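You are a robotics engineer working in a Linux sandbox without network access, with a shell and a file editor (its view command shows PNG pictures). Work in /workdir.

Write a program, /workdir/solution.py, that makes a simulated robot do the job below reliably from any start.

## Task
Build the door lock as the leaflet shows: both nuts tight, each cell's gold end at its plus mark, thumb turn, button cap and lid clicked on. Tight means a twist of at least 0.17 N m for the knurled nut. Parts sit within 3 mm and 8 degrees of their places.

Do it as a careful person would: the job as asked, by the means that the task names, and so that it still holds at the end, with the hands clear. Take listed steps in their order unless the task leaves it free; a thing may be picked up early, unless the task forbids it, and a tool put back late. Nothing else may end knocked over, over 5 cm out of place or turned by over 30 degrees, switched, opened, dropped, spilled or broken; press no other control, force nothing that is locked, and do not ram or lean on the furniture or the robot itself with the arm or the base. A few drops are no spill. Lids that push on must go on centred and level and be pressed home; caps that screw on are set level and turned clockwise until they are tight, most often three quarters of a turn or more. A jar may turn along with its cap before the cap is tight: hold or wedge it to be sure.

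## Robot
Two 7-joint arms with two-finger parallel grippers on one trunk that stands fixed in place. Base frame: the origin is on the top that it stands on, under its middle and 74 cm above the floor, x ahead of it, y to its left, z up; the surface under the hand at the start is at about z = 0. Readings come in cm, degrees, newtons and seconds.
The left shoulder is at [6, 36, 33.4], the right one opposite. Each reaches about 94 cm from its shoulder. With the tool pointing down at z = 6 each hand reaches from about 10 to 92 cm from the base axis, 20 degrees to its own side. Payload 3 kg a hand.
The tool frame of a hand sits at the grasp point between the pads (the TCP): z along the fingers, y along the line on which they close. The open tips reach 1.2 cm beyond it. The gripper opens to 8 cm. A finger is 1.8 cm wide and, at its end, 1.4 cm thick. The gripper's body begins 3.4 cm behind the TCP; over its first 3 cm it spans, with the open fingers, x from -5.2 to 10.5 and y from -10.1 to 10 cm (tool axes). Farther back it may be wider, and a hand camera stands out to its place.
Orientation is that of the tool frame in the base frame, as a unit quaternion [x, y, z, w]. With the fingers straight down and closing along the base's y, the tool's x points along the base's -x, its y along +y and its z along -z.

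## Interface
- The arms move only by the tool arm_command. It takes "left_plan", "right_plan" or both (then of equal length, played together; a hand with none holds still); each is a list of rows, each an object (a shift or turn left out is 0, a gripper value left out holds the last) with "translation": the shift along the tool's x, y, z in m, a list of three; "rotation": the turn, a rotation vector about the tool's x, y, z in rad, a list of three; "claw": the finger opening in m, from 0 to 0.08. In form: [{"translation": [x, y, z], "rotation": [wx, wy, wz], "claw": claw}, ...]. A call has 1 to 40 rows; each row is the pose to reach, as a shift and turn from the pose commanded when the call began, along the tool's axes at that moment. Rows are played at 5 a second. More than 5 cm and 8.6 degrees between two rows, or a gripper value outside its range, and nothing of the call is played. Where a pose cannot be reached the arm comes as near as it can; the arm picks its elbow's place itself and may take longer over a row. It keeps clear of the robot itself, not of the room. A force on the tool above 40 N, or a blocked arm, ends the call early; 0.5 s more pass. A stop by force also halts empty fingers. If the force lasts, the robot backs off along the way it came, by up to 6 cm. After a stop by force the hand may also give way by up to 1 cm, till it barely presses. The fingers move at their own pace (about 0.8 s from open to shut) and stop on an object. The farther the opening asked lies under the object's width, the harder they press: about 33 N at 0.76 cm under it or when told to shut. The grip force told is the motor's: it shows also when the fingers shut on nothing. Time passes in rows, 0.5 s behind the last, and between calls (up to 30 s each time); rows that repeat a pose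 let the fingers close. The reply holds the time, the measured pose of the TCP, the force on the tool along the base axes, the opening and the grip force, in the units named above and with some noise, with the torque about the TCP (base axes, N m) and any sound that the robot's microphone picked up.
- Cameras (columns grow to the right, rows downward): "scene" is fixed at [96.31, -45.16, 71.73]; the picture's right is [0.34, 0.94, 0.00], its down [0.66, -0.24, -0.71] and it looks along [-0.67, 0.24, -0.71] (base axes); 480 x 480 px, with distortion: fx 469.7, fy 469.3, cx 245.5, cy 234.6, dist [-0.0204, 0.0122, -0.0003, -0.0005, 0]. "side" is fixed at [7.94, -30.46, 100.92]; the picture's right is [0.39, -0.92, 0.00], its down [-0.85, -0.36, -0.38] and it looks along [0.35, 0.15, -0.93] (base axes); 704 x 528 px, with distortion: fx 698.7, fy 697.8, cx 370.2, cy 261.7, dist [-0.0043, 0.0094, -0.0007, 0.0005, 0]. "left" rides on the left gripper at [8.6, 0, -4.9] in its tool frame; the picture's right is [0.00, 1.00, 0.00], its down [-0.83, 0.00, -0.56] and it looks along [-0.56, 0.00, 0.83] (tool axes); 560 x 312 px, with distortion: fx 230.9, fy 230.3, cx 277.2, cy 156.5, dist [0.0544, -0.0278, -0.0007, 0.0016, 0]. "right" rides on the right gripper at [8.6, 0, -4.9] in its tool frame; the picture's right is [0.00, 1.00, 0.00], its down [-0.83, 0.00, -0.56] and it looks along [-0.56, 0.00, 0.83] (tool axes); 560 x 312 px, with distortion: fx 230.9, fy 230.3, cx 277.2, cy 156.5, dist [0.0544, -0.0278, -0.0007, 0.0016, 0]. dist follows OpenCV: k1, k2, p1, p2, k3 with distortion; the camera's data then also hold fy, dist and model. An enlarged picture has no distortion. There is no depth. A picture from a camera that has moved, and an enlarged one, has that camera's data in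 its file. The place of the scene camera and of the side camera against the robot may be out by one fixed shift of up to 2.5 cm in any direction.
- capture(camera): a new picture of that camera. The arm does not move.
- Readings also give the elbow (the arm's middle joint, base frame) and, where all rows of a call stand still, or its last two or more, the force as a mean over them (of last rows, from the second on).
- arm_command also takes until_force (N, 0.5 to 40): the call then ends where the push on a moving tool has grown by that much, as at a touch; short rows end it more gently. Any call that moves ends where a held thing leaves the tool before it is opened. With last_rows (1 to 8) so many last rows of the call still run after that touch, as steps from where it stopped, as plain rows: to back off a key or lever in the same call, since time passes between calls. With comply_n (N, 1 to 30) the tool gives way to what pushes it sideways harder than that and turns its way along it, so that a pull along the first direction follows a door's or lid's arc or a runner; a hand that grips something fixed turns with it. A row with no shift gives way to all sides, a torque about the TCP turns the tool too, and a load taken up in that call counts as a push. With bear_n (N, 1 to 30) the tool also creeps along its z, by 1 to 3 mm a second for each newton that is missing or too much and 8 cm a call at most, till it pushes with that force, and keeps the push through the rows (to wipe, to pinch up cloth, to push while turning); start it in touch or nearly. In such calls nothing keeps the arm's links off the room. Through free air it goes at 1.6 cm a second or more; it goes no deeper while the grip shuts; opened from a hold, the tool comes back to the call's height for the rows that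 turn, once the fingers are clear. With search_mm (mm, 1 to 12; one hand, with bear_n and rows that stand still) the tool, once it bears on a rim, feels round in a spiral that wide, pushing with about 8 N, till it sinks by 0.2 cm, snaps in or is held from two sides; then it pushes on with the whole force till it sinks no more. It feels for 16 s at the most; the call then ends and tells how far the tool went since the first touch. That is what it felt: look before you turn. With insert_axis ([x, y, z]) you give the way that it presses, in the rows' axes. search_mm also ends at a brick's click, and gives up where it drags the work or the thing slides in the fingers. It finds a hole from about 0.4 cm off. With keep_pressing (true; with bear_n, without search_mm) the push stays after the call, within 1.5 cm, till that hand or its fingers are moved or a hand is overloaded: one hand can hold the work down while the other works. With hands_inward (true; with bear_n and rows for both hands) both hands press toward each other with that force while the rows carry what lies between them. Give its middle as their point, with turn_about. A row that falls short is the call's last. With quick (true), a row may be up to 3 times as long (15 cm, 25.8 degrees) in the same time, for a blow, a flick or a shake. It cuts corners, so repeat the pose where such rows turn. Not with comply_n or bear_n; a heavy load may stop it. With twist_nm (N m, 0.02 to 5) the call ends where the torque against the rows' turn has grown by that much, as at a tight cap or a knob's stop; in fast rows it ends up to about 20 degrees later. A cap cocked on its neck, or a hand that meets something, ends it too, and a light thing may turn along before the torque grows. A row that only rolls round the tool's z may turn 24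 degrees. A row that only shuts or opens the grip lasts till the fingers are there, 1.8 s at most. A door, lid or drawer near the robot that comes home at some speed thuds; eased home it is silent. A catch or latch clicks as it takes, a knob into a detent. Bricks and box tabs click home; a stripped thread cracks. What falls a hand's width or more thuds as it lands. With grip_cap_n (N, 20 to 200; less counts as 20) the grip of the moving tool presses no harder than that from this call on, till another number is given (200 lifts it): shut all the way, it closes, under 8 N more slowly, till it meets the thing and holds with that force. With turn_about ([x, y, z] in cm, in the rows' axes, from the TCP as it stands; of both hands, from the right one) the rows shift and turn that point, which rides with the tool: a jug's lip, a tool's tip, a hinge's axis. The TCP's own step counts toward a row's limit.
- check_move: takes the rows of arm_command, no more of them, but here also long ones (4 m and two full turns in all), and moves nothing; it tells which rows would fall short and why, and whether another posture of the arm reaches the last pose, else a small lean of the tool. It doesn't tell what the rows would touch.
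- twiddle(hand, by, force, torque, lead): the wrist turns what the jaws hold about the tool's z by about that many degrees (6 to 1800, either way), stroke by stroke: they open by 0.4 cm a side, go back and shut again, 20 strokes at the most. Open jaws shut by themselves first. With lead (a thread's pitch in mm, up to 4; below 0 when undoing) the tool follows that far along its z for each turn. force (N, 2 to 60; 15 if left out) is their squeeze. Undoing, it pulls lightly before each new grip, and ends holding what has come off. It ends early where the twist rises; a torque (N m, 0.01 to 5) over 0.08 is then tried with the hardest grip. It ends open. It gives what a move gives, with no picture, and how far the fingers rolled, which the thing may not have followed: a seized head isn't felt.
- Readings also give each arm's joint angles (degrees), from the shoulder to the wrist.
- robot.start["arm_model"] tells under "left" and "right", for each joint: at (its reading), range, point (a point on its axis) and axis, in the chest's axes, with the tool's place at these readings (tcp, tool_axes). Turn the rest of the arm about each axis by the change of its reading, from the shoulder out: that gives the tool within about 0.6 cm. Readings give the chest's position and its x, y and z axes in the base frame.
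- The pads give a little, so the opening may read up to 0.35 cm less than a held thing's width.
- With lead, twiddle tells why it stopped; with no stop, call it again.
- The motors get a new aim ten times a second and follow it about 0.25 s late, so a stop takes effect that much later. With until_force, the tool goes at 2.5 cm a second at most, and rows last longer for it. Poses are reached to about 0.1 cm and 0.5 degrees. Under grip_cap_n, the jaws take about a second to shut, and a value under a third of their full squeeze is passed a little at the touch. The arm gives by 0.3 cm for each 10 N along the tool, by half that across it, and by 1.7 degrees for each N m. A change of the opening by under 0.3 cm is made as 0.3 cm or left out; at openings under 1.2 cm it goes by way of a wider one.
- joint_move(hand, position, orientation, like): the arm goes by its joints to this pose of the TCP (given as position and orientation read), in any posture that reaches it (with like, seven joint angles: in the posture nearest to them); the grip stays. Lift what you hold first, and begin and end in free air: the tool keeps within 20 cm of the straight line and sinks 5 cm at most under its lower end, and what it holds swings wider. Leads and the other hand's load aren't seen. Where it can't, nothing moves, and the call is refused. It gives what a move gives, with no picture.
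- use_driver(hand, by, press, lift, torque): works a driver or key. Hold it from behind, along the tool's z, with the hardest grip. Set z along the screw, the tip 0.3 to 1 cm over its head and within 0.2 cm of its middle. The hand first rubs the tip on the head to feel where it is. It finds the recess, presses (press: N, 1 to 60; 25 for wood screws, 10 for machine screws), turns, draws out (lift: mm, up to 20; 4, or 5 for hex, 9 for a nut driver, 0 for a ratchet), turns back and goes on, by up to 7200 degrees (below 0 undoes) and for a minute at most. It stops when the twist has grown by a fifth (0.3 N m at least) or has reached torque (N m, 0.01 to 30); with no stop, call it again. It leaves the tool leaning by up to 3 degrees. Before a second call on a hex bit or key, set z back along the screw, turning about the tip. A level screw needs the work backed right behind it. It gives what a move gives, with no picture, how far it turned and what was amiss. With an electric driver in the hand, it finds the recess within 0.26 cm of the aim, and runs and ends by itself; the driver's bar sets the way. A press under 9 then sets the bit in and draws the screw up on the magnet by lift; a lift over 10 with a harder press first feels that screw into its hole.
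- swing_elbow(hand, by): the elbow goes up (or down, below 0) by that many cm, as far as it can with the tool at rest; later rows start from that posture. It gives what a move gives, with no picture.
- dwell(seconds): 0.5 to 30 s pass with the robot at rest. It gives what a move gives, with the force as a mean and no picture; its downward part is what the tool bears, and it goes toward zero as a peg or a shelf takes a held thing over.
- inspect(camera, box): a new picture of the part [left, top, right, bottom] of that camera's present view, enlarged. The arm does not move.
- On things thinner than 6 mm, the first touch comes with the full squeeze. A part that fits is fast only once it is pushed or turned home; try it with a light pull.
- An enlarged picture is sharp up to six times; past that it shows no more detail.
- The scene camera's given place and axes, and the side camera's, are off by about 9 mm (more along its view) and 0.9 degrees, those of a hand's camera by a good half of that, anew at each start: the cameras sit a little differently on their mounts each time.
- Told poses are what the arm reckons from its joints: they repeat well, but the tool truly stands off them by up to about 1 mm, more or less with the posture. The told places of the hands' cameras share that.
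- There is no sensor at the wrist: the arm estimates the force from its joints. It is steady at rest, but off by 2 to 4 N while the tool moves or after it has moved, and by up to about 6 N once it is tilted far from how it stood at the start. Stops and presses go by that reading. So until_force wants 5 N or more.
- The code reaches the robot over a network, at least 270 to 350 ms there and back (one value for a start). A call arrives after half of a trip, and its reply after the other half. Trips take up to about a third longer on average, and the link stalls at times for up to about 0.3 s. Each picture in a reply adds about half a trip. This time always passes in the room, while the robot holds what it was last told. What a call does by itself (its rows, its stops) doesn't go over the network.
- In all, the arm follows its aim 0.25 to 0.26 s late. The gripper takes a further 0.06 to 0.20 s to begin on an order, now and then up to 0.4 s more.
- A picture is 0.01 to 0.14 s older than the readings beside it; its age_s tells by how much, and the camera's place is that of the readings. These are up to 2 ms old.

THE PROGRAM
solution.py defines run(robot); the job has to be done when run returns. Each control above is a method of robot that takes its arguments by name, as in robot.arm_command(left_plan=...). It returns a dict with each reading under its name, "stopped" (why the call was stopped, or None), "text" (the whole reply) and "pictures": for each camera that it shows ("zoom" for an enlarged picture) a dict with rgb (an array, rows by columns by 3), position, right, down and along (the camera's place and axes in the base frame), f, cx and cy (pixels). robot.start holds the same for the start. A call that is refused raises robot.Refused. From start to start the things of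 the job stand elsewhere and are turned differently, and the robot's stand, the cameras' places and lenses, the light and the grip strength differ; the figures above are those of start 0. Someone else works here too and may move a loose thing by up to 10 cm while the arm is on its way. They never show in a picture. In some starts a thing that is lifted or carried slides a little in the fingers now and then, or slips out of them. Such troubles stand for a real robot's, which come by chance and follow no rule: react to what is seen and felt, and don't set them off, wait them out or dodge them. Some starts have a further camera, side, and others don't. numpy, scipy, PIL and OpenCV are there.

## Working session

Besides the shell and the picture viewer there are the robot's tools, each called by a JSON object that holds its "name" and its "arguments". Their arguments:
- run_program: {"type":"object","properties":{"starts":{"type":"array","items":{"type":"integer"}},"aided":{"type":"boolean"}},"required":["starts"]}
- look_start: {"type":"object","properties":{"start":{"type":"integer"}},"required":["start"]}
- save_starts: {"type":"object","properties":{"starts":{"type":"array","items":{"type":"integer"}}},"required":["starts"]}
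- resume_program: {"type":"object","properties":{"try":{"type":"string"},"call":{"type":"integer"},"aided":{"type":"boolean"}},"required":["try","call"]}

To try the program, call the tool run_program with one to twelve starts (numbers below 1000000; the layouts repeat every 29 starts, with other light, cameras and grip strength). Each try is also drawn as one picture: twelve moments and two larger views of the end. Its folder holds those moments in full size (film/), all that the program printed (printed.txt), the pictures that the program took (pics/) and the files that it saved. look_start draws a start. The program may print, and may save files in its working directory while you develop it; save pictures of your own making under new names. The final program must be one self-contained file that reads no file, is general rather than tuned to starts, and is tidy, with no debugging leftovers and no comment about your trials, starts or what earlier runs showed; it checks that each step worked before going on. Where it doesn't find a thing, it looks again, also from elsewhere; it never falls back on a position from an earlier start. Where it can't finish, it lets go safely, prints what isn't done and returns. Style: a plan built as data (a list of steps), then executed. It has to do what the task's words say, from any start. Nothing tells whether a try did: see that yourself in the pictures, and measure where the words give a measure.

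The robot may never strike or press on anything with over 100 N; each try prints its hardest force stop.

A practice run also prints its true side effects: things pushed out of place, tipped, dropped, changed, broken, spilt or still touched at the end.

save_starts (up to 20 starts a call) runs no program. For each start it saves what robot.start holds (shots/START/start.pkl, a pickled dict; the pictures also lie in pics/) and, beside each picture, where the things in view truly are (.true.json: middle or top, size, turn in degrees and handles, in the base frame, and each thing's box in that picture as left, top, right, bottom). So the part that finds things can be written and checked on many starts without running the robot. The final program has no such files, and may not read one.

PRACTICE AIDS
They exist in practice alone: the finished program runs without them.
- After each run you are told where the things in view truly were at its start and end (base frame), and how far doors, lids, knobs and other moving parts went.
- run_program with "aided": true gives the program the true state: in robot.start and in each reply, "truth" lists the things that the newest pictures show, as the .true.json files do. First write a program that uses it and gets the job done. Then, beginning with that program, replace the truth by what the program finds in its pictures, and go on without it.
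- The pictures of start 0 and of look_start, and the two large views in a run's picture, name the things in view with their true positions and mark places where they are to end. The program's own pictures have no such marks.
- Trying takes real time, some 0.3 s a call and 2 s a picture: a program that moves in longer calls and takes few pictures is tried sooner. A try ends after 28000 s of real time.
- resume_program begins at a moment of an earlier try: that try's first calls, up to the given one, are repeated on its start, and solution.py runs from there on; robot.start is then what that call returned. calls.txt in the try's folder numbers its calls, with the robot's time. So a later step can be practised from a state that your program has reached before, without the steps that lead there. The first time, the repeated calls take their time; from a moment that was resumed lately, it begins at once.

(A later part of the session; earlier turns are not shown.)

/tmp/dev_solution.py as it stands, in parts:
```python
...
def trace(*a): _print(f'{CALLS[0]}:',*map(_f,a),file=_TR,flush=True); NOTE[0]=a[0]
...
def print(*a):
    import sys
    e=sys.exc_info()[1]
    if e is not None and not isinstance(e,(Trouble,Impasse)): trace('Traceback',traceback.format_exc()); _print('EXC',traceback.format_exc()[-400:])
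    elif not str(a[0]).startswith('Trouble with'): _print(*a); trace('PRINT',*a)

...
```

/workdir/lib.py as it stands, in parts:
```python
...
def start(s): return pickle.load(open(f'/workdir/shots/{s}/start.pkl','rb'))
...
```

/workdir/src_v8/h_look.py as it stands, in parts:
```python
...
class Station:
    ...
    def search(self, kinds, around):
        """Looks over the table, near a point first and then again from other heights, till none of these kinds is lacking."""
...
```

{"name": "run_program", "arguments": {"starts": [73,74,75,76,77,78,79,80,81,82,83,84], "aided": true}}

```text
start 73: the program ran to its end; ended at 2331 s after 1168 calls; force stops 0; side effects: none; picture: runs/047_start73/film.png
truly, at the start (base frame, cm): dead bolt middle [23.3, -25.7, 0.7], turned -38.0 degrees; round buzzer middle [57.9, -21.5, 0.7], turned -158.0 degrees; worm motor middle [19.6, 2.7, 0.9], turned -68.0 degrees; large gear middle [5.7, 12.7, 0.8], turned 160.0 degrees; small gear middle [11.5, -24.6, 0.8], turned 108.0 degrees; circuit board middle [15.8, -15.6, 0.8], turned 58.0 degrees; lock cover middle [75.5, -20.4, 2.3], turned 20.0 degrees; teal cell middle [17.3, 11.0, 0.7], turned 14.0 degrees; teal cell middle [26.1, 10.2, 0.7], turned -8.0 degrees; teal cell middle [37.3, 7.7, 0.7], turned 172.0 degrees; teal cell middle [40.6, 4.2, 0.7], turned -36.0 degrees; knurled nut middle [47.6, -38.3, 0.7], turned 65.0 degrees; knurled nut middle [58.5, -46.3, 0.7], turned 125.0 degrees; thumb turn middle [49.7, -17.5, 1.1], turned 98.0 degrees; red button cap middle [57.8, -11.5, 0.6], turned 138.0 degrees; battery lid middle [45.4, -8.0, 1.6], turned -33.0 degrees
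truly, at the end (base frame, cm): dead bolt middle [35.7, -24.3, 2.3], turned -45.0 degrees; round buzzer middle [39.2, -18.3, 2.3], turned 107.0 degrees; worm motor middle [35.2, -15.7, 2.5], turned -45.0 degrees; large gear middle [35.0, -18.7, 3.0], turned -173.0 degrees; small gear middle [37.5, -20.3, 3.0], turned -141.0 degrees; circuit board middle [30.0, -19.7, 3.0], turned -45.0 degrees; lock cover middle [34.5, -19.5, 3.9], turned -45.0 degrees; teal cell middle [27.5, -12.7, 2.3], turned -45.0 degrees; teal cell middle [26.3, -11.4, 2.3], turned 135.0 degrees; teal cell middle [25.0, -10.2, 2.3], turned -45.0 degrees; teal cell middle [28.8, -13.9, 2.3], turned 136.0 degrees; knurled nut middle [31.2, -15.6, 5.7], turned -169.0 degrees; knurled nut middle [40.7, -20.2, 5.7], turned -80.0 degrees; thumb turn middle [35.0, -18.7, 7.3], turned -45.0 degrees; red button cap middle [29.4, -19.5, 5.6], turned 59.0 degrees; battery lid middle [26.9, -12.0, 3.2], turned 135.0 degrees
The lock is built.

start 74: the program ran to its end; ended at 1817 s after 953 calls; force stops 2, the hardest at 50 N; side effects: none; picture: runs/047_start74/film.png
truly, at the start (base frame, cm): dead bolt middle [22.6, 16.9, 0.7], turned 93.0 degrees; round buzzer middle [44.2, 15.8, 0.7], turned -15.0 degrees; worm motor middle [40.3, 51.1, 0.9], turned -20.0 degrees; large gear middle [65.4, 33.0, 0.8], turned -76.0 degrees; small gear middle [54.9, 35.7, 0.8], turned -67.0 degrees; circuit board middle [67.2, 48.2, 0.8], turned -146.0 degrees; lock cover middle [15.9, -6.6, 2.3], turned 40.0 degrees; teal cell middle [68.4, 24.6, 0.7], turned 173.0 degrees; teal cell middle [61.6, 17.7, 0.7], turned 13.0 degrees; teal cell middle [57.2, 15.7, 0.7], turned 37.0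 degrees; teal cell middle [51.7, 20.4, 1.2], turned -126.0 degrees; knurled nut middle [23.8, 7.6, 0.7], turned -59.0 degrees; knurled nut middle [32.5, 5.9, 0.7], turned -121.0 degrees; thumb turn middle [40.6, -3.6, 1.1], turned 59.0 degrees; red button cap middle [44.0, 2.5, 0.6], turned 13.0 degrees; battery lid middle [50.8, 9.3, 1.6], turned -42.0 degrees
truly, at the end (base frame, cm): dead bolt middle [32.4, 20.9, 2.3], turned -135.0 degrees; round buzzer middle [38.3, 17.4, 2.3], turned 162.0 degrees; worm motor middle [40.9, 21.5, 2.5], turned -135.0 degrees; large gear middle [37.8, 21.6, 3.0], turned 74.0 degrees; small gear middle [36.2, 19.0, 3.0], turned 38.0 degrees; circuit board middle [36.9, 26.6, 3.0], turned -135.0 degrees; lock cover middle [37.0, 22.2, 3.8], turned -135.0 degrees; teal cell middle [42.7, 27.8, 2.3], turned 45.0 degrees; teal cell middle [45.2, 30.4, 2.3], turned 45.0 degrees; teal cell middle [46.5, 31.6, 2.3], turned -135.0 degrees; teal cell middle [43.9, 29.1, 2.3], turned -134.0 degrees; knurled nut middle [36.3, 15.8, 5.7], turned 141.0 degrees; knurled nut middle [40.9, 25.4, 5.7], turned -74.0 degrees; thumb turn middle [37.8, 21.6, 7.3], turned -135.0 degrees; red button cap middle [36.9, 27.2, 5.6], turned -93.0 degrees; battery lid middle [44.5, 29.7, 3.2], turned -135.0 degrees
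The lock is built.

start 75: the program ran to its end; ended at 2508 s after 1268 calls; force stops 0; side effects: none; picture: runs/047_start75/film.png
truly, at the start (base frame, cm): dead bolt middle [41.2, -40.4, 0.7], turned 159.0 degrees; round buzzer middle [19.2, -26.5, 0.7], turned -151.0 degrees; worm motor middle [15.9, -2.1, 0.9], turned 68.0 degrees; large gear middle [26.6, -26.2, 0.8], turned 112.0 degrees; small gear middle [20.0, -22.1, 0.8], turned -66.0 degrees; circuit board middle [10.1, -12.1, 0.8], turned -106.0 degrees; lock cover middle [64.6, -30.8, 2.3], turned 41.0 degrees; teal cell middle [23.9, -2.4, 0.7], turned 156.0 degrees; teal cell middle [27.3, 12.8, 0.7], turned 14.0 degrees; teal cell middle [34.1, -5.2, 0.7], turned -132.0 degrees; teal cell middle [39.4, 4.4, 0.7], turned -160.0 degrees; knurled nut middle [49.2, -44.4, 0.7], turned 59.0 degrees; knurled nut middle [50.9, -39.1, 0.7], turned 162.0 degrees; thumb turn middle [54.2, -17.1, 1.1], turned -23.0 degrees; red button cap middle [43.7, -16.7, 0.6], turned 37.0 degrees; battery lid middle [46.0, -6.6, 1.6], turned -47.0 degrees
truly, at the end (base frame, cm): dead bolt middle [35.8, -24.2, 2.3], turned -45.0 degrees; round buzzer middle [39.1, -18.3, 2.3], turned -118.0 degrees; worm motor middle [35.2, -15.7, 2.5], turned -45.0 degrees; small gear middle [37.6, -20.3, 3.0], turned 85.0 degrees; circuit board middle [30.0, -19.7, 3.0], turned -45.0 degrees; lock cover middle [34.4, -19.5, 3.9], turned -45.0 degrees; teal cell middle [27.6, -12.6, 2.3], turned -45.0 degrees; teal cell middle [28.8, -13.9, 2.3], turned 135.0 degrees; teal cell middle [25.0, -10.1, 2.3], turned 135.0 degrees; teal cell middle [26.3, -11.4, 2.3], turned 134.0 degrees; knurled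 nut middle [40.7, -20.2, 5.7], turned -92.0 degrees; knurled nut middle [31.2, -15.6, 5.7], turned 158.0 degrees; thumb turn middle [35.0, -18.7, 7.3], turned 135.0 degrees; red button cap middle [29.4, -19.6, 5.6], turned -176.0 degrees; battery lid middle [26.9, -12.0, 3.2], turned -45.0 degrees
The lock is built.

start 76: the program ran to its end; ended at 1587 s after 815 calls; force stops 1, the hardest at 65 N; side effects: none; picture: runs/047_start76/film.png
truly, at the start (base frame, cm): dead bolt middle [29.7, 38.1, 0.7], turned 179.0 degrees; round buzzer middle [33.0, 11.9, 0.7], turned -72.0 degrees; worm motor middle [81.1, 37.3, 0.9], turned -48.0 degrees; large gear middle [46.4, 44.9, 0.8], turned -80.0 degrees; small gear middle [46.6, 19.5, 0.8], turned 14.0 degrees; circuit board middle [69.8, 39.0, 0.8], turned -56.0 degrees; lock cover middle [25.5, -3.1, 2.3], turned 113.0 degrees; teal cell middle [70.1, 26.6, 0.7], turned 25.0 degrees; teal cell middle [57.9, 34.3, 0.7], turned -166.0 degrees; teal cell middle [56.9, 22.3, 1.2], turned -135.0 degrees; teal cell middle [54.3, 19.6, 1.2], turned -135.0 degrees; knurled nut middle [20.1, 10.5, 0.7], turned 176.0 degrees; knurled nut middle [28.4, 14.6, 0.7], turned 153.0 degrees; thumb turn middle [34.7, 7.2, 1.1], turned -47.0 degrees; red button cap middle [40.2, 7.9, 0.6], turned -109.0 degrees; battery lid middle [49.5, 11.8, 1.6], turned -121.0 degrees
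truly, at the end (base frame, cm): dead bolt middle [32.4, 20.9, 2.3], turned -135.0 degrees; round buzzer middle [38.3, 17.4, 2.3], turned 64.0 degrees; worm motor middle [40.9, 21.5, 2.5], turned -135.0 degrees; large gear middle [37.8, 21.6, 3.0], turned -169.0 degrees; small gear middle [36.3, 19.0, 3.0], turned -16.0 degrees; circuit board middle [36.9, 26.6, 3.0], turned -135.0 degrees; lock cover middle [37.1, 22.2, 3.9], turned -135.0 degrees; teal cell middle [42.7, 27.7, 2.3], turned 46.0 degrees; teal cell middle [46.5, 31.6, 2.3], turned -134.0 degrees; teal cell middle [43.9, 29.0, 2.3], turned -136.0 degrees; teal cell middle [45.2, 30.3, 2.3], turned 45.0 degrees; knurled nut middle [36.3, 15.8, 5.7], turned 23.0 degrees; knurled nut middle [40.9, 25.4, 5.7], turned -159.0 degrees; thumb turn middle [37.8, 21.6, 7.3], turned 45.0 degrees; red button cap middle [37.0, 27.2, 5.6], turned 54.0 degrees; battery lid middle [44.5, 29.7, 3.2], turned 45.0 degrees
The lock is built.

start 77: the program ran to its end; ended at 1626 s after 832 calls; force stops 0; side effects: none; picture: runs/047_start77/film.png
truly, at the start (base frame, cm): dead bolt middle [60.4, -17.7, 0.7], turned -33.0 degrees; round buzzer middle [56.1, -10.6, 0.7], turned 27.0 degrees; worm motor middle [10.5, 3.6, 0.9], turned 26.0 degrees; large gear middle [20.4, -20.1, 0.8], turned -82.0 degrees; small gear middle [33.0, 8.4, 0.8], turned 113.0 degrees; circuit board middle [13.9, 12.7, 0.8], turned 104.0 degrees; lock cover middle [70.6, -32.3, 2.3], turned -91.0 degrees; teal cell middle [30.8, 14.6, 0.7], turned -114.0 degrees; teal cell middle [18.2, 6.5, 0.7], turned 131.0 degrees; teal cell middle [29.7, 0.6, 1.2], turned -50.0 degrees; teal cell middle [32.1, -2.3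, 1.2], turned -50.0 degrees; knurled nut middle [50.8, -35.5, 0.7], turned 23.0 degrees; knurled nut middle [47.7, -40.4, 0.7], turned 167.0 degrees; thumb turn middle [47.7, -21.8, 1.1], turned -148.0 degrees; red button cap middle [44.4, -26.6, 0.6], turned 51.0 degrees; battery lid middle [46.2, -6.2, 1.6], turned 16.0 degrees
truly, at the end (base frame, cm): dead bolt middle [35.7, -24.2, 2.3], turned -45.0 degrees; round buzzer middle [39.2, -18.3, 2.3], turned -95.0 degrees; worm motor middle [35.2, -15.7, 2.5], turned -44.0 degrees; large gear middle [35.0, -18.7, 3.0], turned -78.0 degrees; small gear middle [37.5, -20.3, 3.0], turned 84.0 degrees; circuit board middle [29.9, -19.7, 3.0], turned -45.0 degrees; lock cover middle [34.4, -19.5, 3.9], turned -45.0 degrees; teal cell middle [28.7, -13.9, 2.3], turned 136.0 degrees; teal cell middle [26.2, -11.4, 2.3], turned 136.0 degrees; teal cell middle [24.9, -10.2, 2.3], turned -45.0 degrees; teal cell middle [27.6, -12.7, 2.3], turned -45.0 degrees; knurled nut middle [40.7, -20.2, 5.7], turned 175.0 degrees; knurled nut middle [31.2, -15.6, 5.7], turned 49.0 degrees; thumb turn middle [35.0, -18.7, 7.3], turned 136.0 degrees; red button cap middle [29.4, -19.6, 5.6], turned -133.0 degrees; battery lid middle [26.9, -12.0, 3.2], turned -45.0 degrees
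The lock is built.

start 78: the program ran to its end; ended at 1927 s after 976 calls; force stops 1, the hardest at 44 N; side effects: none; picture: runs/047_start78/film.png
truly, at the start (base frame, cm): dead bolt middle [23.2, -23.8, 0.7], turned 21.0 degrees; round buzzer middle [51.7, -21.9, 0.7], turned 42.0 degrees; worm motor middle [13.2, 21.5, 0.9], turned 119.0 degrees; large gear middle [48.4, -18.0, 0.8], turned 163.0 degrees; small gear middle [34.9, -8.0, 0.8], turned -180.0 degrees; circuit board middle [11.9, -1.1, 0.8], turned 72.0 degrees; lock cover middle [67.2, -25.1, 2.3], turned -86.0 degrees; teal cell middle [20.5, 5.9, 0.7], turned 176.0 degrees; teal cell middle [25.7, 11.2, 0.7], turned 123.0 degrees; teal cell middle [30.8, -2.3, 0.7], turned -174.0 degrees; teal cell middle [42.5, 0.8, 0.7], turned -54.0 degrees; knurled nut middle [51.3, -26.8, 0.7], turned -114.0 degrees; knurled nut middle [42.3, -49.8, 0.7], turned -122.0 degrees; thumb turn middle [53.6, -14.4, 1.1], turned -156.0 degrees; red button cap middle [42.7, -32.0, 0.6], turned -153.0 degrees; battery lid middle [45.5, -6.4, 1.6], turned -48.0 degrees
truly, at the end (base frame, cm): dead bolt middle [35.7, -24.3, 2.3], turned -45.0 degrees; round buzzer middle [39.1, -18.3, 2.3], turned 13.0 degrees; worm motor middle [35.1, -15.7, 2.5], turned -44.0 degrees; large gear middle [35.1, -18.7, 3.0], turned 99.0 degrees; small gear middle [37.6, -20.3, 3.0], turned -50.0 degrees; circuit board middle [30.0, -19.7, 3.0], turned -45.0 degrees; lock cover middle [34.4, -19.4, 3.9], turned -45.0 degrees; teal cell middle [27.5, -12.7, 2.3], turned -45.0 degrees; teal cell middle [28.8, -13.9, 2.3], turned 134.0 degrees; teal cell middle [26.3, -11.4, 2.3], turned 134.0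 degrees; teal cell middle [24.9, -10.2, 2.3], turned -45.0 degrees; knurled nut middle [40.7, -20.2, 5.7], turned 30.0 degrees; knurled nut middle [31.2, -15.6, 5.7], turned 136.0 degrees; thumb turn middle [35.0, -18.7, 7.3], turned 135.0 degrees; red button cap middle [29.4, -19.5, 5.6], turned 44.0 degrees; battery lid middle [26.9, -12.0, 3.2], turned 135.0 degrees
The lock is built.

start 79: the program ran to its end; ended at 1751 s after 865 calls; force stops 0; side effects: none; picture: runs/047_start79/film.png
truly, at the start (base frame, cm): dead bolt middle [40.7, -46.2, 0.7], turned 145.0 degrees; round buzzer middle [44.8, -15.3, 0.7], turned 19.0 degrees; worm motor middle [9.5, -13.0, 0.9], turned 154.0 degrees; large gear middle [18.6, -7.0, 0.8], turned 86.0 degrees; small gear middle [17.8, 17.8, 0.8], turned -172.0 degrees; circuit board middle [24.2, 12.5, 0.8], turned 30.0 degrees; lock cover middle [77.4, -20.3, 2.3], turned -147.0 degrees; teal cell middle [18.1, 4.7, 0.7], turned 13.0 degrees; teal cell middle [24.1, 0.6, 0.7], turned -136.0 degrees; teal cell middle [42.3, -1.4, 0.7], turned -41.0 degrees; teal cell middle [34.9, -7.1, 0.7], turned -134.0 degrees; knurled nut middle [38.4, -36.9, 0.7], turned -157.0 degrees; knurled nut middle [44.2, -34.5, 0.7], turned -25.0 degrees; thumb turn middle [53.4, -22.3, 1.1], turned 63.0 degrees; red button cap middle [42.9, -29.2, 0.6], turned -138.0 degrees; battery lid middle [48.7, -6.0, 1.6], turned 126.0 degrees
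truly, at the end (base frame, cm): dead bolt middle [35.7, -24.3, 2.3], turned -45.0 degrees; round buzzer middle [39.2, -18.3, 2.3], turned 92.0 degrees; worm motor middle [35.2, -15.7, 2.5], turned -45.0 degrees; large gear middle [35.0, -18.8, 3.0], turned -172.0 degrees; small gear middle [37.5, -20.3, 3.0], turned -53.0 degrees; circuit board middle [30.0, -19.7, 3.0], turned -45.0 degrees; lock cover middle [34.4, -19.5, 3.9], turned -45.0 degrees; teal cell middle [28.8, -13.9, 2.3], turned 135.0 degrees; teal cell middle [27.5, -12.7, 2.3], turned -45.0 degrees; teal cell middle [26.2, -11.4, 2.3], turned 135.0 degrees; teal cell middle [24.9, -10.2, 2.3], turned -45.0 degrees; knurled nut middle [40.7, -20.2, 5.7], turned 0.0 degrees; knurled nut middle [31.2, -15.6, 5.7], turned -161.0 degrees; thumb turn middle [35.0, -18.7, 7.3], turned 135.0 degrees; red button cap middle [29.4, -19.6, 5.6], turned 56.0 degrees; battery lid middle [26.9, -12.0, 3.2], turned 135.0 degrees
The lock is built.

start 80: the program ran to its end; ended at 2071 s after 1105 calls; force stops 0; side effects: none; picture: runs/047_start80/film.png
truly, at the start (base frame, cm): dead bolt middle [4.7, -24.1, 0.7], turned -167.0 degrees; round buzzer middle [44.3, -38.3, 0.7], turned 130.0 degrees; worm motor middle [33.2, 17.1, 0.9], turned -162.0 degrees; large gear middle [16.3, -25.2, 0.8], turned 17.0 degrees; small gear middle [41.5, 16.1, 0.8], turned 8.0 degrees; circuit board middle [28.6, 3.5, 0.8], turned -10.0 degrees; lock cover middle [35.1, -55.0, 2.3], turned -94.0 degrees; teal cell middle [39.8, -2.0, 1.2], turned -93.0 degrees; teal cell middle [46.5, -5.6, 0.7], turned 11.0 degrees; teal cell middle [39.4, -9.6, 1.2], turned -93.0 degrees; teal cell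 middle [46.3, -12.7, 0.7], turned 9.0 degrees; knurled nut middle [36.4, -36.1, 0.7], turned -73.0 degrees; knurled nut middle [13.0, -57.7, 0.7], turned -46.0 degrees; thumb turn middle [42.4, -44.0, 1.1], turned 168.0 degrees; red button cap middle [39.6, -30.5, 0.6], turned 0.0 degrees; battery lid middle [43.5, -22.9, 1.6], turned -108.0 degrees
truly, at the end (base frame, cm): dead bolt middle [23.1, -27.5, 2.3], turned -90.0 degrees; round buzzer middle [29.8, -25.6, 2.3], turned 5.0 degrees; worm motor middle [28.7, -20.9, 2.5], turned -89.0 degrees; large gear middle [26.5, -23.0, 3.0], turned -93.0 degrees; small gear middle [27.2, -25.9, 3.0], turned -18.0 degrees; circuit board middle [22.2, -20.2, 3.0], turned -90.0 degrees; lock cover middle [25.5, -23.1, 3.8], turned -90.0 degrees; teal cell middle [25.6, -11.6, 2.3], turned 90.0 degrees; teal cell middle [25.5, -13.4, 2.3], turned -89.0 degrees; teal cell middle [25.5, -9.8, 2.3], turned -90.0 degrees; teal cell middle [25.6, -15.2, 2.3], turned 90.0 degrees; knurled nut middle [26.0, -18.1, 5.7], turned -24.0 degrees; knurled nut middle [29.5, -28.1, 5.7], turned 93.0 degrees; thumb turn middle [26.5, -23.0, 7.3], turned -90.0 degrees; red button cap middle [21.9, -19.6, 5.6], turned -104.0 degrees; battery lid middle [25.5, -12.5, 3.2], turned -90.0 degrees
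The lock is built.

start 81: the program ran to its end; ended at 1745 s after 927 calls; force stops 0; side effects: none; picture: runs/047_start81/film.png
truly, at the start (base frame, cm): dead bolt middle [20.4, -24.4, 0.7], turned 152.0 degrees; round buzzer middle [56.4, -12.5, 0.7], turned 172.0 degrees; worm motor middle [10.7, 10.3, 0.9], turned 88.0 degrees; large gear middle [23.7, -2.9, 0.8], turned 168.0 degrees; small gear middle [43.7, 1.4, 0.8], turned 23.0 degrees; circuit board middle [8.1, -15.4, 0.8], turned -42.0 degrees; lock cover middle [59.3, -28.7, 2.3], turned -68.0 degrees; teal cell middle [10.3, 0.1, 0.7], turned 129.0 degrees; teal cell middle [32.2, 5.3, 1.2], turned -54.0 degrees; teal cell middle [15.1, -5.8, 0.7], turned 112.0 degrees; teal cell middle [36.7, -0.9, 1.2], turned -54.0 degrees; knurled nut middle [35.8, -46.4, 0.7], turned 148.0 degrees; knurled nut middle [48.2, -49.1, 0.7], turned -16.0 degrees; thumb turn middle [41.9, -33.4, 1.1], turned 177.0 degrees; red button cap middle [43.0, -26.3, 0.6], turned 149.0 degrees; battery lid middle [42.3, -7.6, 1.6], turned -30.0 degrees
truly, at the end (base frame, cm): dead bolt middle [35.7, -24.2, 2.3], turned -45.0 degrees; round buzzer middle [39.2, -18.3, 2.3], turned 54.0 degrees; worm motor middle [35.2, -15.7, 2.5], turned -45.0 degrees; large gear middle [35.0, -18.8, 3.0], turned -110.0 degrees; small gear middle [37.6, -20.3, 3.0], turned -6.0 degrees; circuit board middle [30.0, -19.7, 3.0], turned -45.0 degrees; lock cover middle [34.4, -19.4, 3.8], turned -45.0 degrees; teal cell middle [28.9, -13.9, 2.3], turned -45.0 degrees; teal cell middle [26.3, -11.3, 2.3], turned 136.0 degrees; teal cell middle [27.5, -12.7, 2.3], turned -45.0 degrees; teal cell middle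 [25.0, -10.1, 2.3], turned -44.0 degrees; knurled nut middle [31.2, -15.6, 5.7], turned 108.0 degrees; knurled nut middle [40.7, -20.2, 5.7], turned 112.0 degrees; thumb turn middle [35.0, -18.7, 7.3], turned 135.0 degrees; red button cap middle [29.4, -19.5, 5.6], turned 151.0 degrees; battery lid middle [26.9, -12.0, 3.2], turned 135.0 degrees
The lock is built.

start 82: the program ran to its end; ended at 2941 s after 1518 calls; force stops 0; side effects: none; picture: runs/047_start82/film.png
truly, at the start (base frame, cm): dead bolt middle [35.7, -39.7, 0.7], turned -82.0 degrees; round buzzer middle [61.0, -14.9, 0.7], turned -111.0 degrees; worm motor middle [37.5, 5.1, 0.9], turned 9.0 degrees; large gear middle [33.4, 10.7, 0.8], turned -92.0 degrees; small gear middle [17.4, 19.8, 0.8], turned -23.0 degrees; circuit board middle [15.0, 7.6, 0.8], turned 13.0 degrees; lock cover middle [68.2, -29.1, 2.3], turned 118.0 degrees; teal cell middle [14.9, -5.0, 0.7], turned 43.0 degrees; teal cell middle [31.4, -1.7, 1.0], turned -57.0 degrees; teal cell middle [25.4, -1.5, 0.7], turned -47.0 degrees; teal cell middle [37.0, -2.3, 1.2], turned -45.0 degrees; knurled nut middle [49.0, -28.5, 0.7], turned -37.0 degrees; knurled nut middle [29.8, -46.6, 0.7], turned 162.0 degrees; thumb turn middle [55.1, -17.2, 1.1], turned 124.0 degrees; red button cap middle [48.9, -15.1, 0.6], turned -55.0 degrees; battery lid middle [46.0, -5.7, 1.6], turned -58.0 degrees
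truly, at the end (base frame, cm): dead bolt middle [35.7, -24.2, 2.3], turned -45.0 degrees; round buzzer middle [39.1, -18.2, 2.3], turned 127.0 degrees; worm motor middle [35.1, -15.7, 2.5], turned -45.0 degrees; large gear middle [35.0, -18.8, 3.0], turned 105.0 degrees; small gear middle [37.6, -20.3, 3.0], turned -111.0 degrees; circuit board middle [29.9, -19.7, 3.0], turned -45.0 degrees; lock cover middle [34.4, -19.5, 3.9], turned -45.0 degrees; teal cell middle [27.5, -12.7, 2.3], turned -45.0 degrees; teal cell middle [28.8, -13.9, 2.3], turned 135.0 degrees; teal cell middle [26.3, -11.4, 2.3], turned 135.0 degrees; teal cell middle [24.9, -10.2, 2.3], turned -45.0 degrees; knurled nut middle [31.2, -15.6, 5.7], turned -37.0 degrees; knurled nut middle [40.7, -20.2, 5.7], turned -18.0 degrees; thumb turn middle [35.0, -18.7, 7.3], turned 135.0 degrees; red button cap middle [29.4, -19.6, 5.6], turned 93.0 degrees; battery lid middle [26.9, -12.0, 3.2], turned 134.0 degrees
The lock is built.

start 83: the program ran to its end; ended at 1666 s after 876 calls; force stops 0; side effects: none; picture: runs/047_start83/film.png
truly, at the start (base frame, cm): dead bolt middle [20.1, -26.1, 0.7], turned -150.0 degrees; round buzzer middle [42.7, -50.8, 0.7], turned 90.0 degrees; worm motor middle [16.0, -3.6, 0.9], turned -38.0 degrees; large gear middle [24.7, 18.8, 0.8], turned 18.0 degrees; small gear middle [8.3, -18.8, 0.8], turned 132.0 degrees; circuit board middle [21.2, 12.7, 0.8], turned 114.0 degrees; lock cover middle [68.7, -29.2, 2.3], turned -154.0 degrees; teal cell middle [20.5, -0.9, 0.7], turned 52.0 degrees; teal cell middle [37.0, 6.0, 0.7], turned 38.0 degrees; teal cell middle [34.1, -4.9, 1.0], turned 150.0 degrees; teal cell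 middle [41.5, -0.2, 0.7], turned 48.0 degrees; knurled nut middle [34.1, -38.9, 0.7], turned 114.0 degrees; knurled nut middle [54.2, -41.3, 0.7], turned -47.0 degrees; thumb turn middle [55.2, -25.2, 1.1], turned 153.0 degrees; red button cap middle [57.6, -13.3, 0.6], turned -90.0 degrees; battery lid middle [45.0, -12.5, 1.6], turned 56.0 degrees
truly, at the end (base frame, cm): dead bolt middle [35.7, -24.2, 2.3], turned -45.0 degrees; worm motor middle [35.1, -15.6, 2.5], turned -45.0 degrees; large gear middle [35.0, -18.7, 3.0], turned -97.0 degrees; small gear middle [37.5, -20.3, 3.0], turned -108.0 degrees; circuit board middle [30.0, -19.7, 3.0], turned -45.0 degrees; lock cover middle [34.4, -19.5, 3.9], turned -45.0 degrees; teal cell middle [24.9, -10.2, 2.3], turned -45.0 degrees; teal cell middle [27.5, -12.7, 2.3], turned -45.0 degrees; teal cell middle [28.8, -13.9, 2.3], turned 135.0 degrees; teal cell middle [26.3, -11.4, 2.3], turned 135.0 degrees; knurled nut middle [31.2, -15.6, 5.7], turned -121.0 degrees; knurled nut middle [40.7, -20.2, 5.7], turned 99.0 degrees; thumb turn middle [35.0, -18.7, 7.3], turned 135.0 degrees; red button cap middle [29.4, -19.6, 5.6], turned -165.0 degrees; battery lid middle [26.9, -12.0, 3.2], turned 135.0 degrees
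The lock is built.

start 84: the program ran to its end; ended at 2100 s after 999 calls; force stops 0; side effects: none; picture: runs/047_start84/film.png
truly, at the start (base frame, cm): dead bolt middle [41.6, -40.9, 0.7], turned -57.0 degrees; round buzzer middle [20.4, -22.4, 0.7], turned 28.0 degrees; worm motor middle [10.2, 11.0, 0.9], turned 130.0 degrees; large gear middle [54.4, -17.0, 0.8], turned 171.0 degrees; small gear middle [22.6, 10.9, 0.8], turned 123.0 degrees; circuit board middle [17.9, 4.1, 0.8], turned 115.0 degrees; lock cover middle [72.3, -26.4, 2.3], turned -153.0 degrees; teal cell middle [20.7, -4.0, 0.7], turned -158.0 degrees; teal cell middle [35.8, 11.2, 0.7], turned -142.0 degrees; teal cell middle [34.3, 0.4, 1.2], turned -45.0 degrees; teal cell middle [25.5, -0.5, 0.7], turned -25.0 degrees; knurled nut middle [54.1, -25.2, 0.7], turned 44.0 degrees; knurled nut middle [48.7, -34.3, 0.7], turned -44.0 degrees; thumb turn middle [53.7, -7.0, 1.1], turned 48.0 degrees; red button cap middle [56.9, -30.7, 0.6], turned -44.0 degrees; battery lid middle [43.5, -7.4, 1.6], turned -45.0 degrees
truly, at the end (base frame, cm): dead bolt middle [35.7, -24.2, 2.3], turned -46.0 degrees; round buzzer middle [39.2, -18.2, 2.3], turned 103.0 degrees; worm motor middle [35.2, -15.7, 2.5], turned -45.0 degrees; large gear middle [35.0, -18.7, 3.0], turned 31.0 degrees; small gear middle [37.5, -20.3, 3.0], turned -49.0 degrees; circuit board middle [29.9, -19.7, 3.0], turned -45.0 degrees; lock cover middle [34.4, -19.6, 3.9], turned -45.0 degrees; teal cell middle [27.5, -12.7, 2.3], turned -45.0 degrees; teal cell middle [26.3, -11.4, 2.3], turned 135.0 degrees; teal cell middle [25.0, -10.1, 2.3], turned -44.0 degrees; teal cell middle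 [28.8, -14.0, 2.3], turned 135.0 degrees; knurled nut middle [31.2, -15.6, 5.7], turned -137.0 degrees; knurled nut middle [40.7, -20.2, 5.7], turned 102.0 degrees; thumb turn middle [35.0, -18.7, 7.3], turned -45.0 degrees; red button cap middle [29.3, -19.7, 5.6], turned -86.0 degrees; battery lid middle [26.9, -12.0, 3.2], turned 135.0 degrees
The lock is built.
```

```bash
cd /workdir; python summ.py 47; grep -E "passed its limit" -B2 -A2 runs/047*/trace.txt | cut -c1-200; for d in runs/047_*; do grep -m3 " grip \[" $d/trace.txt | tail -1 | awk '{printf "%s ", $NF}'; done
```

```text
047_start73 [54 no free way for the left arm] [120 joint_move was refused: it found no way there; n] [133 no free way for the left arm] >Sgear cell >cell [220 gone] vcc >cell [327 the right hand was stopped] [DROPPED cell [17.03 12.37 7.90] [([16.3, 10.5, 0.0], 82), ([26.3, -11.4, 1.6], 11), ([25.0] >cell [349 the right hand was stopped] [DROPPED cell [58.66 -31.84 9.96] [([16.3, 10.5, 0.0], 82), ([26.3, -11.4, 1.6], 11), ([25.] cc buzzer bolt board motor [551 thud] [551 the right arm was stopped on its way] [DROPPED motor [60.56 -34.71 13.25] [([67.6, -37.3, 0.1], 90)]] ^motor@573 >motor ^motor@613 ^motor@638 motor Lgear Sgear cover nut s2208 nut s2315 ctl 1167:END cpu 142.48 | The lock is built.
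047_start74 cell [99 limit at 40 N] cell [128 the left hand was stopped] [DROPPED cell [31.71 -4.34 12.80] [([68.4, 24.6, 0.0], 0), ([31.9, -4.5, 0.0], 18), ([46.5,] cell [149 the left hand was stopped] [DROPPED cell [31.79 -4.60 12.44] [([68.4, 24.6, 0.0], 0), ([31.9, -4.6, 0.0], 17), ([46.5,] cc cell [285 limit at 50 N] [303 it does not go into its seat] cell buzzer [361 gone] buzzer bolt board motor [471 thud] [471 the left hand was stopped] [DROPPED motor [39.25 51.49 13.26] [([40.2, 48.8, 0.1], 0)]] motor Lgear Sgear cover nut s2179 nut s2211 ctl 953:END cpu 60.25 | The lock is built.
047_start75 [96 no free way for the left arm] [102 no free way for the left arm] [105 no free way for the left arm] [107 no free way for the left arm] cell [119 gone] vcc [164 the left hand was stopped] [DROPPED cell [24.97 -10.03 7.20] [([23.9, -2.4, 0.0], 0), ([27.3, 12.8, 0.0], 0), ([24.9, ] vcell [189 the fingers did not get it right] vcell [213 the fingers did not get it right] vcc [257 thud] [257 the left hand was stopped] [DROPPED cell [50.61 -26.96 12.73] [([23.9, -2.4, 0.0], 0), ([27.3, 12.8, 0.0], 0), ([51.4,] cc [301 the left hand was stopped] [DROPPED cell [39.28 4.34 12.36] [([23.9, -2.4, 0.0], 0), ([27.3, 12.8, 0.0], 0), ([25.0, -] cell [321 the left hand was stopped] [DROPPED cell [39.15 4.60 12.76] [([23.9, -2.4, 0.0], 0), ([27.3, 12.8, 0.0], 0), ([25.0, -] cc cell buzzer bolt board >motor [577 joint_move was refused: it found no way there; n] [577 joint_move was refused: it found no way there; n] [579 joint_move was refused: it found no way there; n] [579 joint_move was refused: it found no way there; n] [580 joint_move was refused: it found no way there; n] [580 joint_move was refused: it found no way there; n] [580 joint_move was refused: it found no way there; n] motor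 Lgear Sgear cover nut [737 thud] [737 the left arm was stopped on its way] [DROPPED nut [51.96 -27.21 12.68] [([49.2, -44.4, 0.0], 0), ([52.9, -27.2, 0.0], 0)]] nut s2202 nut s2326 ctl [1214 it does not go into its seat] lid 1261:END cpu 179.87 | The lock is built.
047_start76 cc cc [227 limit at 65 N] buzzer [241 the hand met something stops so far: 1, the hard] buzzer [256 there is no room for the fingers] BBBMLSC nut s2173 nut s2339 ctl 815:END cpu 58.62 | The lock is built.
047_start77 >motor cc cc BBBMLSC nut s2186 nut s2174 ctl 832:END cpu 52.60 | The lock is built.
047_start78 cell >cell [181 the hand met something stopped in row 6 (left ha] >cell [195 limit at 44 N] [195 the hand met something stops so far: 1, the hard] cc cell buzzer bolt board [413 moved] board motor Lgear [487 there is no room for the fingers] Lgear Sgear cover nut [581 the left hand was stopped] [DROPPED nut [51.14 -26.85 12.59] [([45.5, -38.6, 0.0], 0), ([42.3, -49.8, 0.0], 0)]] nut s2178 nut s2388 ctl 976:END cpu 77.22 | The lock is built.
047_start79 cc cc buzzer >bolt [269 gone] bolt board motor Lgear Sgear cover nut s2202 nut s2207 ctl 865:END cpu 62.23 | The lock is built.
047_start80 [91 joint_move was refused: it found no way there; n] [91 joint_move was refused: it found no way there; n] [96 joint_move was refused: it found no way there; n] >bolt >Lgear >nut [253 thud] [253 the right arm was stopped on its way] [DROPPED nut [21.87 -62.80 13.62] [([36.4, -36.1, 0.0], 0), ([12.3, -70.8, 0.3], 90)]] cc cc buzzer bolt board [450 moved] board motor [521 the left hand was stopped] [DROPPED motor [31.28 8.17 9.45] [([31.6, 9.5, 0.1], 0)]] motor Lgear Sgear cover nut s2164 >nut ^nut@847 nut s2187 ctl 1102:END cpu 109.98 | The lock is built.
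047_start81 cc cell >cell [176 thud] [176 the right arm was stopped on its way] [DROPPED cell [40.36 -0.90 13.32] [([43.2, 3.3, 0.0], 142), ([26.3, -11.3, 1.6], 10), ([27.] cell buzzer bolt [278 thud] [278 the left arm was stopped on its way] [284 it has slipped] bolt board motor Lgear Sgear cover nut s2262 nut [691 the right hand was stopped] [DROPPED nut [48.28 -49.19 8.66] [([31.2, -15.6, 5.0], 0), ([48.2, -49.2, 0.0], 0)]] nut [718 thud] [718 the right arm was stopped on its way] [DROPPED nut [48.36 -39.72 12.65] [([31.2, -15.6, 5.0], 0), ([48.2, -40.0, 0.0], 0)]] nut s2217 ctl 927:END cpu 98.43 | The lock is built.
047_start82 [71 no free way for the left arm] cc cc buzzer bolt board motor [344 the left hand was stopped] [DROPPED motor [36.39 4.89 12.85] [([37.2, 1.8, 0.1], 179)]] ~motor ~motor ~motor ~motor >motor [453 the hand met something stopped in row 6 (right h] >motor ^motor@488 ^motor@511 [515 moved] >motor [537 thud] [537 the right hand was stopped] [542 it has slipped] [609 joint_move was refused: it found no way there; n] ^motor@640 [645 moved] ^motor@660 [664 moved] >motor ^motor@698 [703 moved] ^motor@719 [724 moved] ^motor@739 [757 thud] [757 the left arm was stopped on its way] [DROPPED motor [37.26 -36.92 14.03] [([27.2, -35.4, 0.1], 0)]] motor Lgear Sgear cover nut s2198 nut s2208 ctl [1235 the left hand did not get where it was sent  {'l] [1237 the left hand did not get where it was sent  {'l] ^lid@1255 [1266 moved] lid [1285 moved] ^lid@1292 [1297 moved] ^lid@1305 [1318 gone] lid [1341 moved] ^lid@1348 [1355 moved] vlid lid [1404 moved] ^lid@1411 [1415 moved] lid [1432 moved] ^lid@1440 [1446 moved] lid [1463 moved] ^lid@1470 [1476 moved] lid 1517:END cpu 357.23 | The lock is built.
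047_start83 cc cell >cell [205 moved] vcc BBBMLSC nut s2159 nut s2379 ctl 876:END cpu 63.83 | The lock is built.
047_start84 [90 no free way for the left arm] [90 no free way for the left arm] [95 no free way for the left arm] [98 no free way for the left arm] [108 no free way for the left arm] [111 no free way for the left arm] [175 no free way for the left arm] [175 no free way for the left arm] [188 joint_move was refused: it found no way there; n] [195 joint_move was refused: it found no way there; n] [220 no free way for the left arm] [223 no free way for the left arm] cc cell [314 there is no room for the fingers] cc BBBMLSC nut s2189 nut s2222 ctl 997:END cpu 193.68 | The lock is built.
runs/047_start74/trace.txt-90: down True [0.04 0.03 0.30] [-1.50 2.60 0.80] TRUE [0.11 0.16 -0.30] -0 tilt 28
runs/047_start74/trace.txt-96: pressed [0.07 -0.03 0.21] [-2.20 2.70 2.50] 0 TRUE [0.11 0.06 -0.35] 3 tilt 29
runs/047_start74/trace.txt:99:    >> arm_command None stopped in row 15 (left hand): the force on the tool passed its limit at 40 N (the readings are from after the stop); the commanded pose is now th
runs/047_start74/trace.txt-99: pressed [-0.08 0.07 0.10] [-1.80 2.70 1.50] 0 TRUE [0.01 0.06 -0.05] -0 tilt 30
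runs/047_start74/trace.txt-102: host [-0.12 -0.06 0.00 -0.00 -0.00 -0.01] 0.78
--
runs/047_start74/trace.txt-283: slid True [-0.20 -0.09 0.38] [-1.60 1.90 2.00]
runs/047_start74/trace.txt-284: down True [-0.19 -0.09 0.39] [-1.90 2.10 1.40] TRUE [0.07 -0.13 -0.33] -0 tilt 34
runs/047_start74/trace.txt:285:    >> arm_command None stopped in row 3 (left hand): the force on the tool passed its limit at 50 N (the readings are from after the stop); the commanded pose is now th
runs/047_start74/trace.txt-285: slid True [0.11 0.11 0.39] [-1.00 2.40 3.60]
runs/047_start74/trace.txt-286: down True [0.11 0.11 0.41] [-0.10 1.60 1.60] TRUE [-0.23 -0.33 -0.33] -0 tilt 34
--
runs/047_start76/trace.txt-218: down True [0.03 0.05 0.27] [-2.10 -1.20 0.20] TRUE [-0.22 -0.16 -0.34] -0 tilt 17
runs/047_start76/trace.txt-224: pressed [-0.00 -0.07 0.19] [0.80 -1.80 1.50] 0 TRUE [-0.22 -0.06 -0.39] 2 tilt 30
runs/047_start76/trace.txt:227:    >> arm_command None stopped in row 18 (left hand): the force on the tool passed its limit at 65 N (the readings are from after the stop); the commanded pose is now t
runs/047_start76/trace.txt-227: pressed [-0.04 -0.04 0.11] [0.10 1.40 0.40] 0 TRUE [-0.12 0.04 -0.09] -1 tilt 34
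runs/047_start76/trace.txt-230: host [0.13 -0.02 -0.05 0.00 0.00 -0.19] 0.76
--
runs/047_start78/trace.txt-192: examine cell [30.81 -2.22 -0.07] -173.84 0 ['0:0.92/0.97', '0:0.76/0.44'] TRUE [-0.01 -0.10 0.00] 0 tilt 0
runs/047_start78/trace.txt-194: near [-0.04 0.00 -0.01 0.00 0.00 -0.28] 0.91 TRUE [0.02 -0.10 -0.01] -0 tilt 0
runs/047_start78/trace.txt:195:    >> arm_command None stopped in row 6 (left hand): the force on the tool passed its limit at 44 N (the readings are from after the stop); the commanded pose is now th
runs/047_start78/trace.txt:195:    !! trouble: the hand met something stops so far: 1, the hardest at 44 N | stopped in row 6 (left hand): the force on the tool passed its limit at 44 N (the readings 
runs/047_start78/trace.txt-201: host [-0.10 0.05 0.03 -0.00 0.00 0.00] 0.93
runs/047_start78/trace.txt-201: seated [0.06 -0.06 -0.14 1.23 0.01 0.02] 0.85 1.00 0.51 TRUE [-0.01 0.11 0.00] 0 tilt 20
[23.40] [19.90] [26.10] [22.50] [21.20] [21.90] [23.90] [20.40] [21.90] [22.90] [24.00] [23.10] 
```

```bash
cd /workdir && python - <<'E'
import re,glob,numpy as np
for b in ('035','036','037','038','039','040','041','047'):
    row=[]
    for f in sorted(glob.glob(f'/workdir/runs/{b}_*/trace.txt')):
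        T=open(f).read(); g=[float(x) for x in re.findall(r' grip \[.*?\] \S+ \S+ \[(\S+)\]',T)]
        if len(g)<10: continue
        n=len(re.findall(r'left the tool|no longer|has left|slipped out|leaves',T))
        row.append((re.search(r'start(\d+)',f)[1],round(np.median(g)),len(g),T.count('DROPPED')+T.count('it has slipped')))
    print(b,sum(r[3] for r in row),'/',sum(r[2] for r in row),' '.join(f'{a}:{g}N:{d}/{n}' for a,g,n,d in row))
E
grep -h "was stopped" -B1 runs/047_start7[45]/trace.txt | grep ">>" | cut -c1-250 | head -5
```

```text
035 0 / 0 
036 0 / 0 
037 116 / 552 0:33N:12/58 1:41N:14/55 14:45N:7/50 17:35N:9/23 23:38N:12/57 24:41N:8/46 25:33N:12/62 26:45N:9/47 28:29N:10/61 3:36N:14/60 5:30N:9/33
038 0 / 0 
039 21 / 273 40:39N:0/24 41:30N:0/23 42:31N:0/20 43:26N:6/27 44:35N:10/36 46:42N:0/24 47:31N:2/23 48:28N:0/25 49:44N:1/22 50:39N:2/26 51:33N:0/23
040 3 / 209 52:30N:0/19 53:44N:0/20 54:41N:0/19 55:24N:0/21 56:45N:3/26 58:37N:0/19 59:29N:0/24 61:31N:0/21 62:42N:0/21 63:36N:0/19
041 9 / 285 55:24N:0/22 57:39N:2/31 60:25N:0/26 64:28N:0/19 65:29N:0/19 66:40N:2/24 67:26N:0/22 68:36N:3/30 69:39N:0/24 70:30N:2/24 71:39N:0/21 72:42N:0/23
047 21 / 298 73:23N:3/31 74:22N:3/26 75:26N:5/33 76:22N:0/19 77:21N:0/23 78:22N:1/23 79:22N:0/23 80:21N:2/27 81:22N:4/23 82:22N:3/28 83:23N:0/20 84:22N:0/22
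128:    >> arm_command None stopped in row 9 (left hand): the held thing left the tool; the commanded pose is now the measured one
149:    >> arm_command None stopped in row 8 (left hand): the held thing left the tool; the commanded pose is now the measured one
471:    >> arm_command thud stopped in row 9 (left hand): the held thing left the tool; the commanded pose is now the measured one
164:    >> arm_command None stopped in row 10 (left hand): the held thing left the tool; the commanded pose is now the measured one
257:    >> arm_command thud stopped in row 9 (left hand): the held thing left the tool; the commanded pose is now the measured one
```

```bash
cd /workdir && grep -n -E "^1(2[0-9]|4[0-9]):" runs/047_start74/trace.txt | cut -c1-200; sed -n 125,129p runs/047_start74/calls.txt;  grep -E "^(29[0-9]|30[0-2]):" runs/047_start75/trace.txt | cut -c1-200
```

```text
87:123: examine cell [31.56 -4.49 0.00] -135.03 0 ['0:0.98/1.18', '0:0.85/0.60'] TRUE [0.12 -0.02 0.00] -0 tilt 18
88:125: near [-0.03 0.01 -0.04 0.00 -0.00 0.07] 0.99 TRUE [0.15 -0.02 -0.04] -0 tilt 18
89:127: grip [-0.00 0.03 -0.05 0.05 -0.11 -0.06] 4.93 5.00 [21.80]
90:128:    >> arm_command None stopped in row 9 (left hand): the held thing left the tool; the commanded pose is now the measured one
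91:128:    !! trouble: the left hand was stopped
92:129: DROPPED cell [31.71 -4.34 12.80] [([68.4, 24.6, 0.0], 0), ([31.9, -4.5, 0.0], 18), ([46.5, 31.6, 1.6], 30), ([51.7, 20.4, 0.5], 7)]
99:143: examine cell [31.88 -4.55 0.00] -135.01 0 ['0:0.98/1.17', '0:0.83/0.58'] TRUE [-0.05 -0.07 0.00] 0 tilt 18
100:145: examine cell [31.85 -4.57 0.00] -135.00 0 ['0:0.94/0.76', '0:0.85/0.47'] TRUE [-0.09 -0.09 0.00] -0 tilt 18
101:146: near [-0.02 0.00 -0.03 0.00 0.00 -0.04] 0.98 TRUE [-0.08 -0.08 -0.03] -0 tilt 18
102:148: grip [0.04 0.02 -0.02 -0.00 0.00 -0.08] 4.93 5.00 [21.50]
103:149:    >> arm_command None stopped in row 8 (left hand): the held thing left the tool; the commanded pose is now the measured one
104:149:    !! trouble: the left hand was stopped
125 209.9 s inspect
126 212.1 s arm_command
127 213.9 s arm_command
128 216.8 s arm_command
129 217.8 s arm_command
292: host [-0.01 -0.01 -0.03 -0.00 -0.00 -0.06] 0.78
292: seated [0.02 -0.02 -0.02 0.27 -0.08 1.33] 0.83 1.00 0.54 TRUE [-0.07 0.05 0.00] -180 tilt 102
292: == cell direct left 14.77 5.00 0.00 617.50 daring 0.00 
296: examine cell [39.32 4.42 0.00] -160.33 0 ['0:0.92/1.10', '0:0.83/0.59'] TRUE [-0.11 -0.09 0.00] -0 tilt 0
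298: near [0.03 -0.00 -0.03 0.00 0.00 -0.02] 0.98 TRUE [-0.13 -0.09 -0.03] -0 tilt 0
300: grip [-0.05 0.02 -0.02 -0.06 -0.36 -0.15] 4.92 5.00 [26.00]
301:    >> arm_command None stopped in row 8 (left hand): the held thing left the tool; the commanded pose is now the measured one
301:    !! trouble: the left hand was stopped
302: DROPPED cell [39.28 4.34 12.36] [([23.9, -2.4, 0.0], 0), ([27.3, 12.8, 0.0], 0), ([25.0, -10.1, 1.6], 102), ([39.2, 4.6, 0.0], 3)]
```

```bash
cd /workdir && cp solution.py /tmp/dev_build.py && cat > solution.py <<'E'
import numpy as np
def run(robot):
    def show(n,r): print(n,r['t'],r['stopped'], r['left_position'], r['left_gripper_width'], r['left_grip_force'], r.get('heard'))
    show('start',robot.start)
    show('shut',robot.arm_command(left_plan=[{'claw':0.0}],grip_cap_n=200))
    show('lift',robot.arm_command(left_plan=[{'translation':[0,0,-z/100]} for z in np.cumsum([.6]*4+[1.2]+[2.5]*3+[1.5])]))
    show('rest',robot.dwell(seconds=0.5))
E
```

```text
(no output)
```

{"name": "resume_program", "arguments": {"try": "047_start74", "call": 126, "aided": true}}

```text
start 74: the program ran to its end; ended at 218 s after 3 calls; force stops 1, the hardest at 40 N; side effects: none; picture: runs/048_start74/film.png
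truly, at the start (base frame, cm): dead bolt middle [22.6, 16.9, 0.7], turned 93.0 degrees; round buzzer middle [44.2, 15.8, 0.7], turned -15.0 degrees; worm motor middle [40.3, 51.1, 0.9], turned -20.0 degrees; large gear middle [65.4, 33.0, 0.8], turned -76.0 degrees; small gear middle [54.9, 35.7, 0.8], turned -67.0 degrees; circuit board middle [67.2, 48.2, 0.8], turned -146.0 degrees; lock cover middle [15.9, -6.6, 2.3], turned 40.0 degrees; teal cell middle [68.4, 24.6, 0.7], turned 173.0 degrees; teal cell middle [61.6, 17.7, 0.7], turned 13.0 degrees; teal cell middle [57.2, 15.7, 0.7], turned 37.0 degrees; teal cell middle [51.7, 20.4, 1.2], turned -126.0 degrees; knurled nut middle [23.8, 7.6, 0.7], turned -59.0 degrees; knurled nut middle [32.5, 5.9, 0.7], turned -121.0 degrees; thumb turn middle [40.6, -3.6, 1.1], turned 59.0 degrees; red button cap middle [44.0, 2.5, 0.6], turned 13.0 degrees; battery lid middle [50.8, 9.3, 1.6], turned -42.0 degrees
truly, at the end (base frame, cm): dead bolt middle [22.6, 16.9, 0.7], turned 93.0 degrees; round buzzer middle [44.2, 15.8, 0.7], turned -15.0 degrees; worm motor middle [40.3, 51.1, 0.9], turned -20.0 degrees; large gear middle [65.4, 33.0, 0.8], turned -76.0 degrees; small gear middle [54.9, 35.7, 0.8], turned -67.0 degrees; circuit board middle [67.2, 48.2, 0.8], turned -146.0 degrees; lock cover middle [15.9, -6.6, 2.3], turned 40.0 degrees; teal cell middle [68.4, 24.6, 0.7], turned 173.0 degrees; teal cell middle [31.7, -4.4, 0.7], turned -135.0 degrees; teal cell middle [46.5, 31.6, 2.3], turned -135.0 degrees; teal cell middle [51.7, 20.4, 1.2], turned -126.0 degrees; knurled nut middle [23.8, 7.6, 0.7], turned -59.0 degrees; knurled nut middle [32.5, 5.9, 0.7], turned -121.0 degrees; thumb turn middle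 [40.6, -3.6, 1.1], turned 59.0 degrees; red button cap middle [44.0, 2.5, 0.6], turned 13.0 degrees; battery lid middle [50.8, 9.3, 1.6], turned -42.0 degrees
start 212.1 None [31.76, -4.34, 1.6] 6.82 0.0 None
shut 214.0 None [31.75, -4.34, 1.61] 4.9 32.4 None
lift 216.6 stopped in row 9 (left hand): the held thing left the tool; the commanded pose is now the measured one [31.72, -4.3, 14.23] 3.53 0.0 thud
rest 217.9 None [31.73, -4.31, 14.23] 0.0 23.9 None
```

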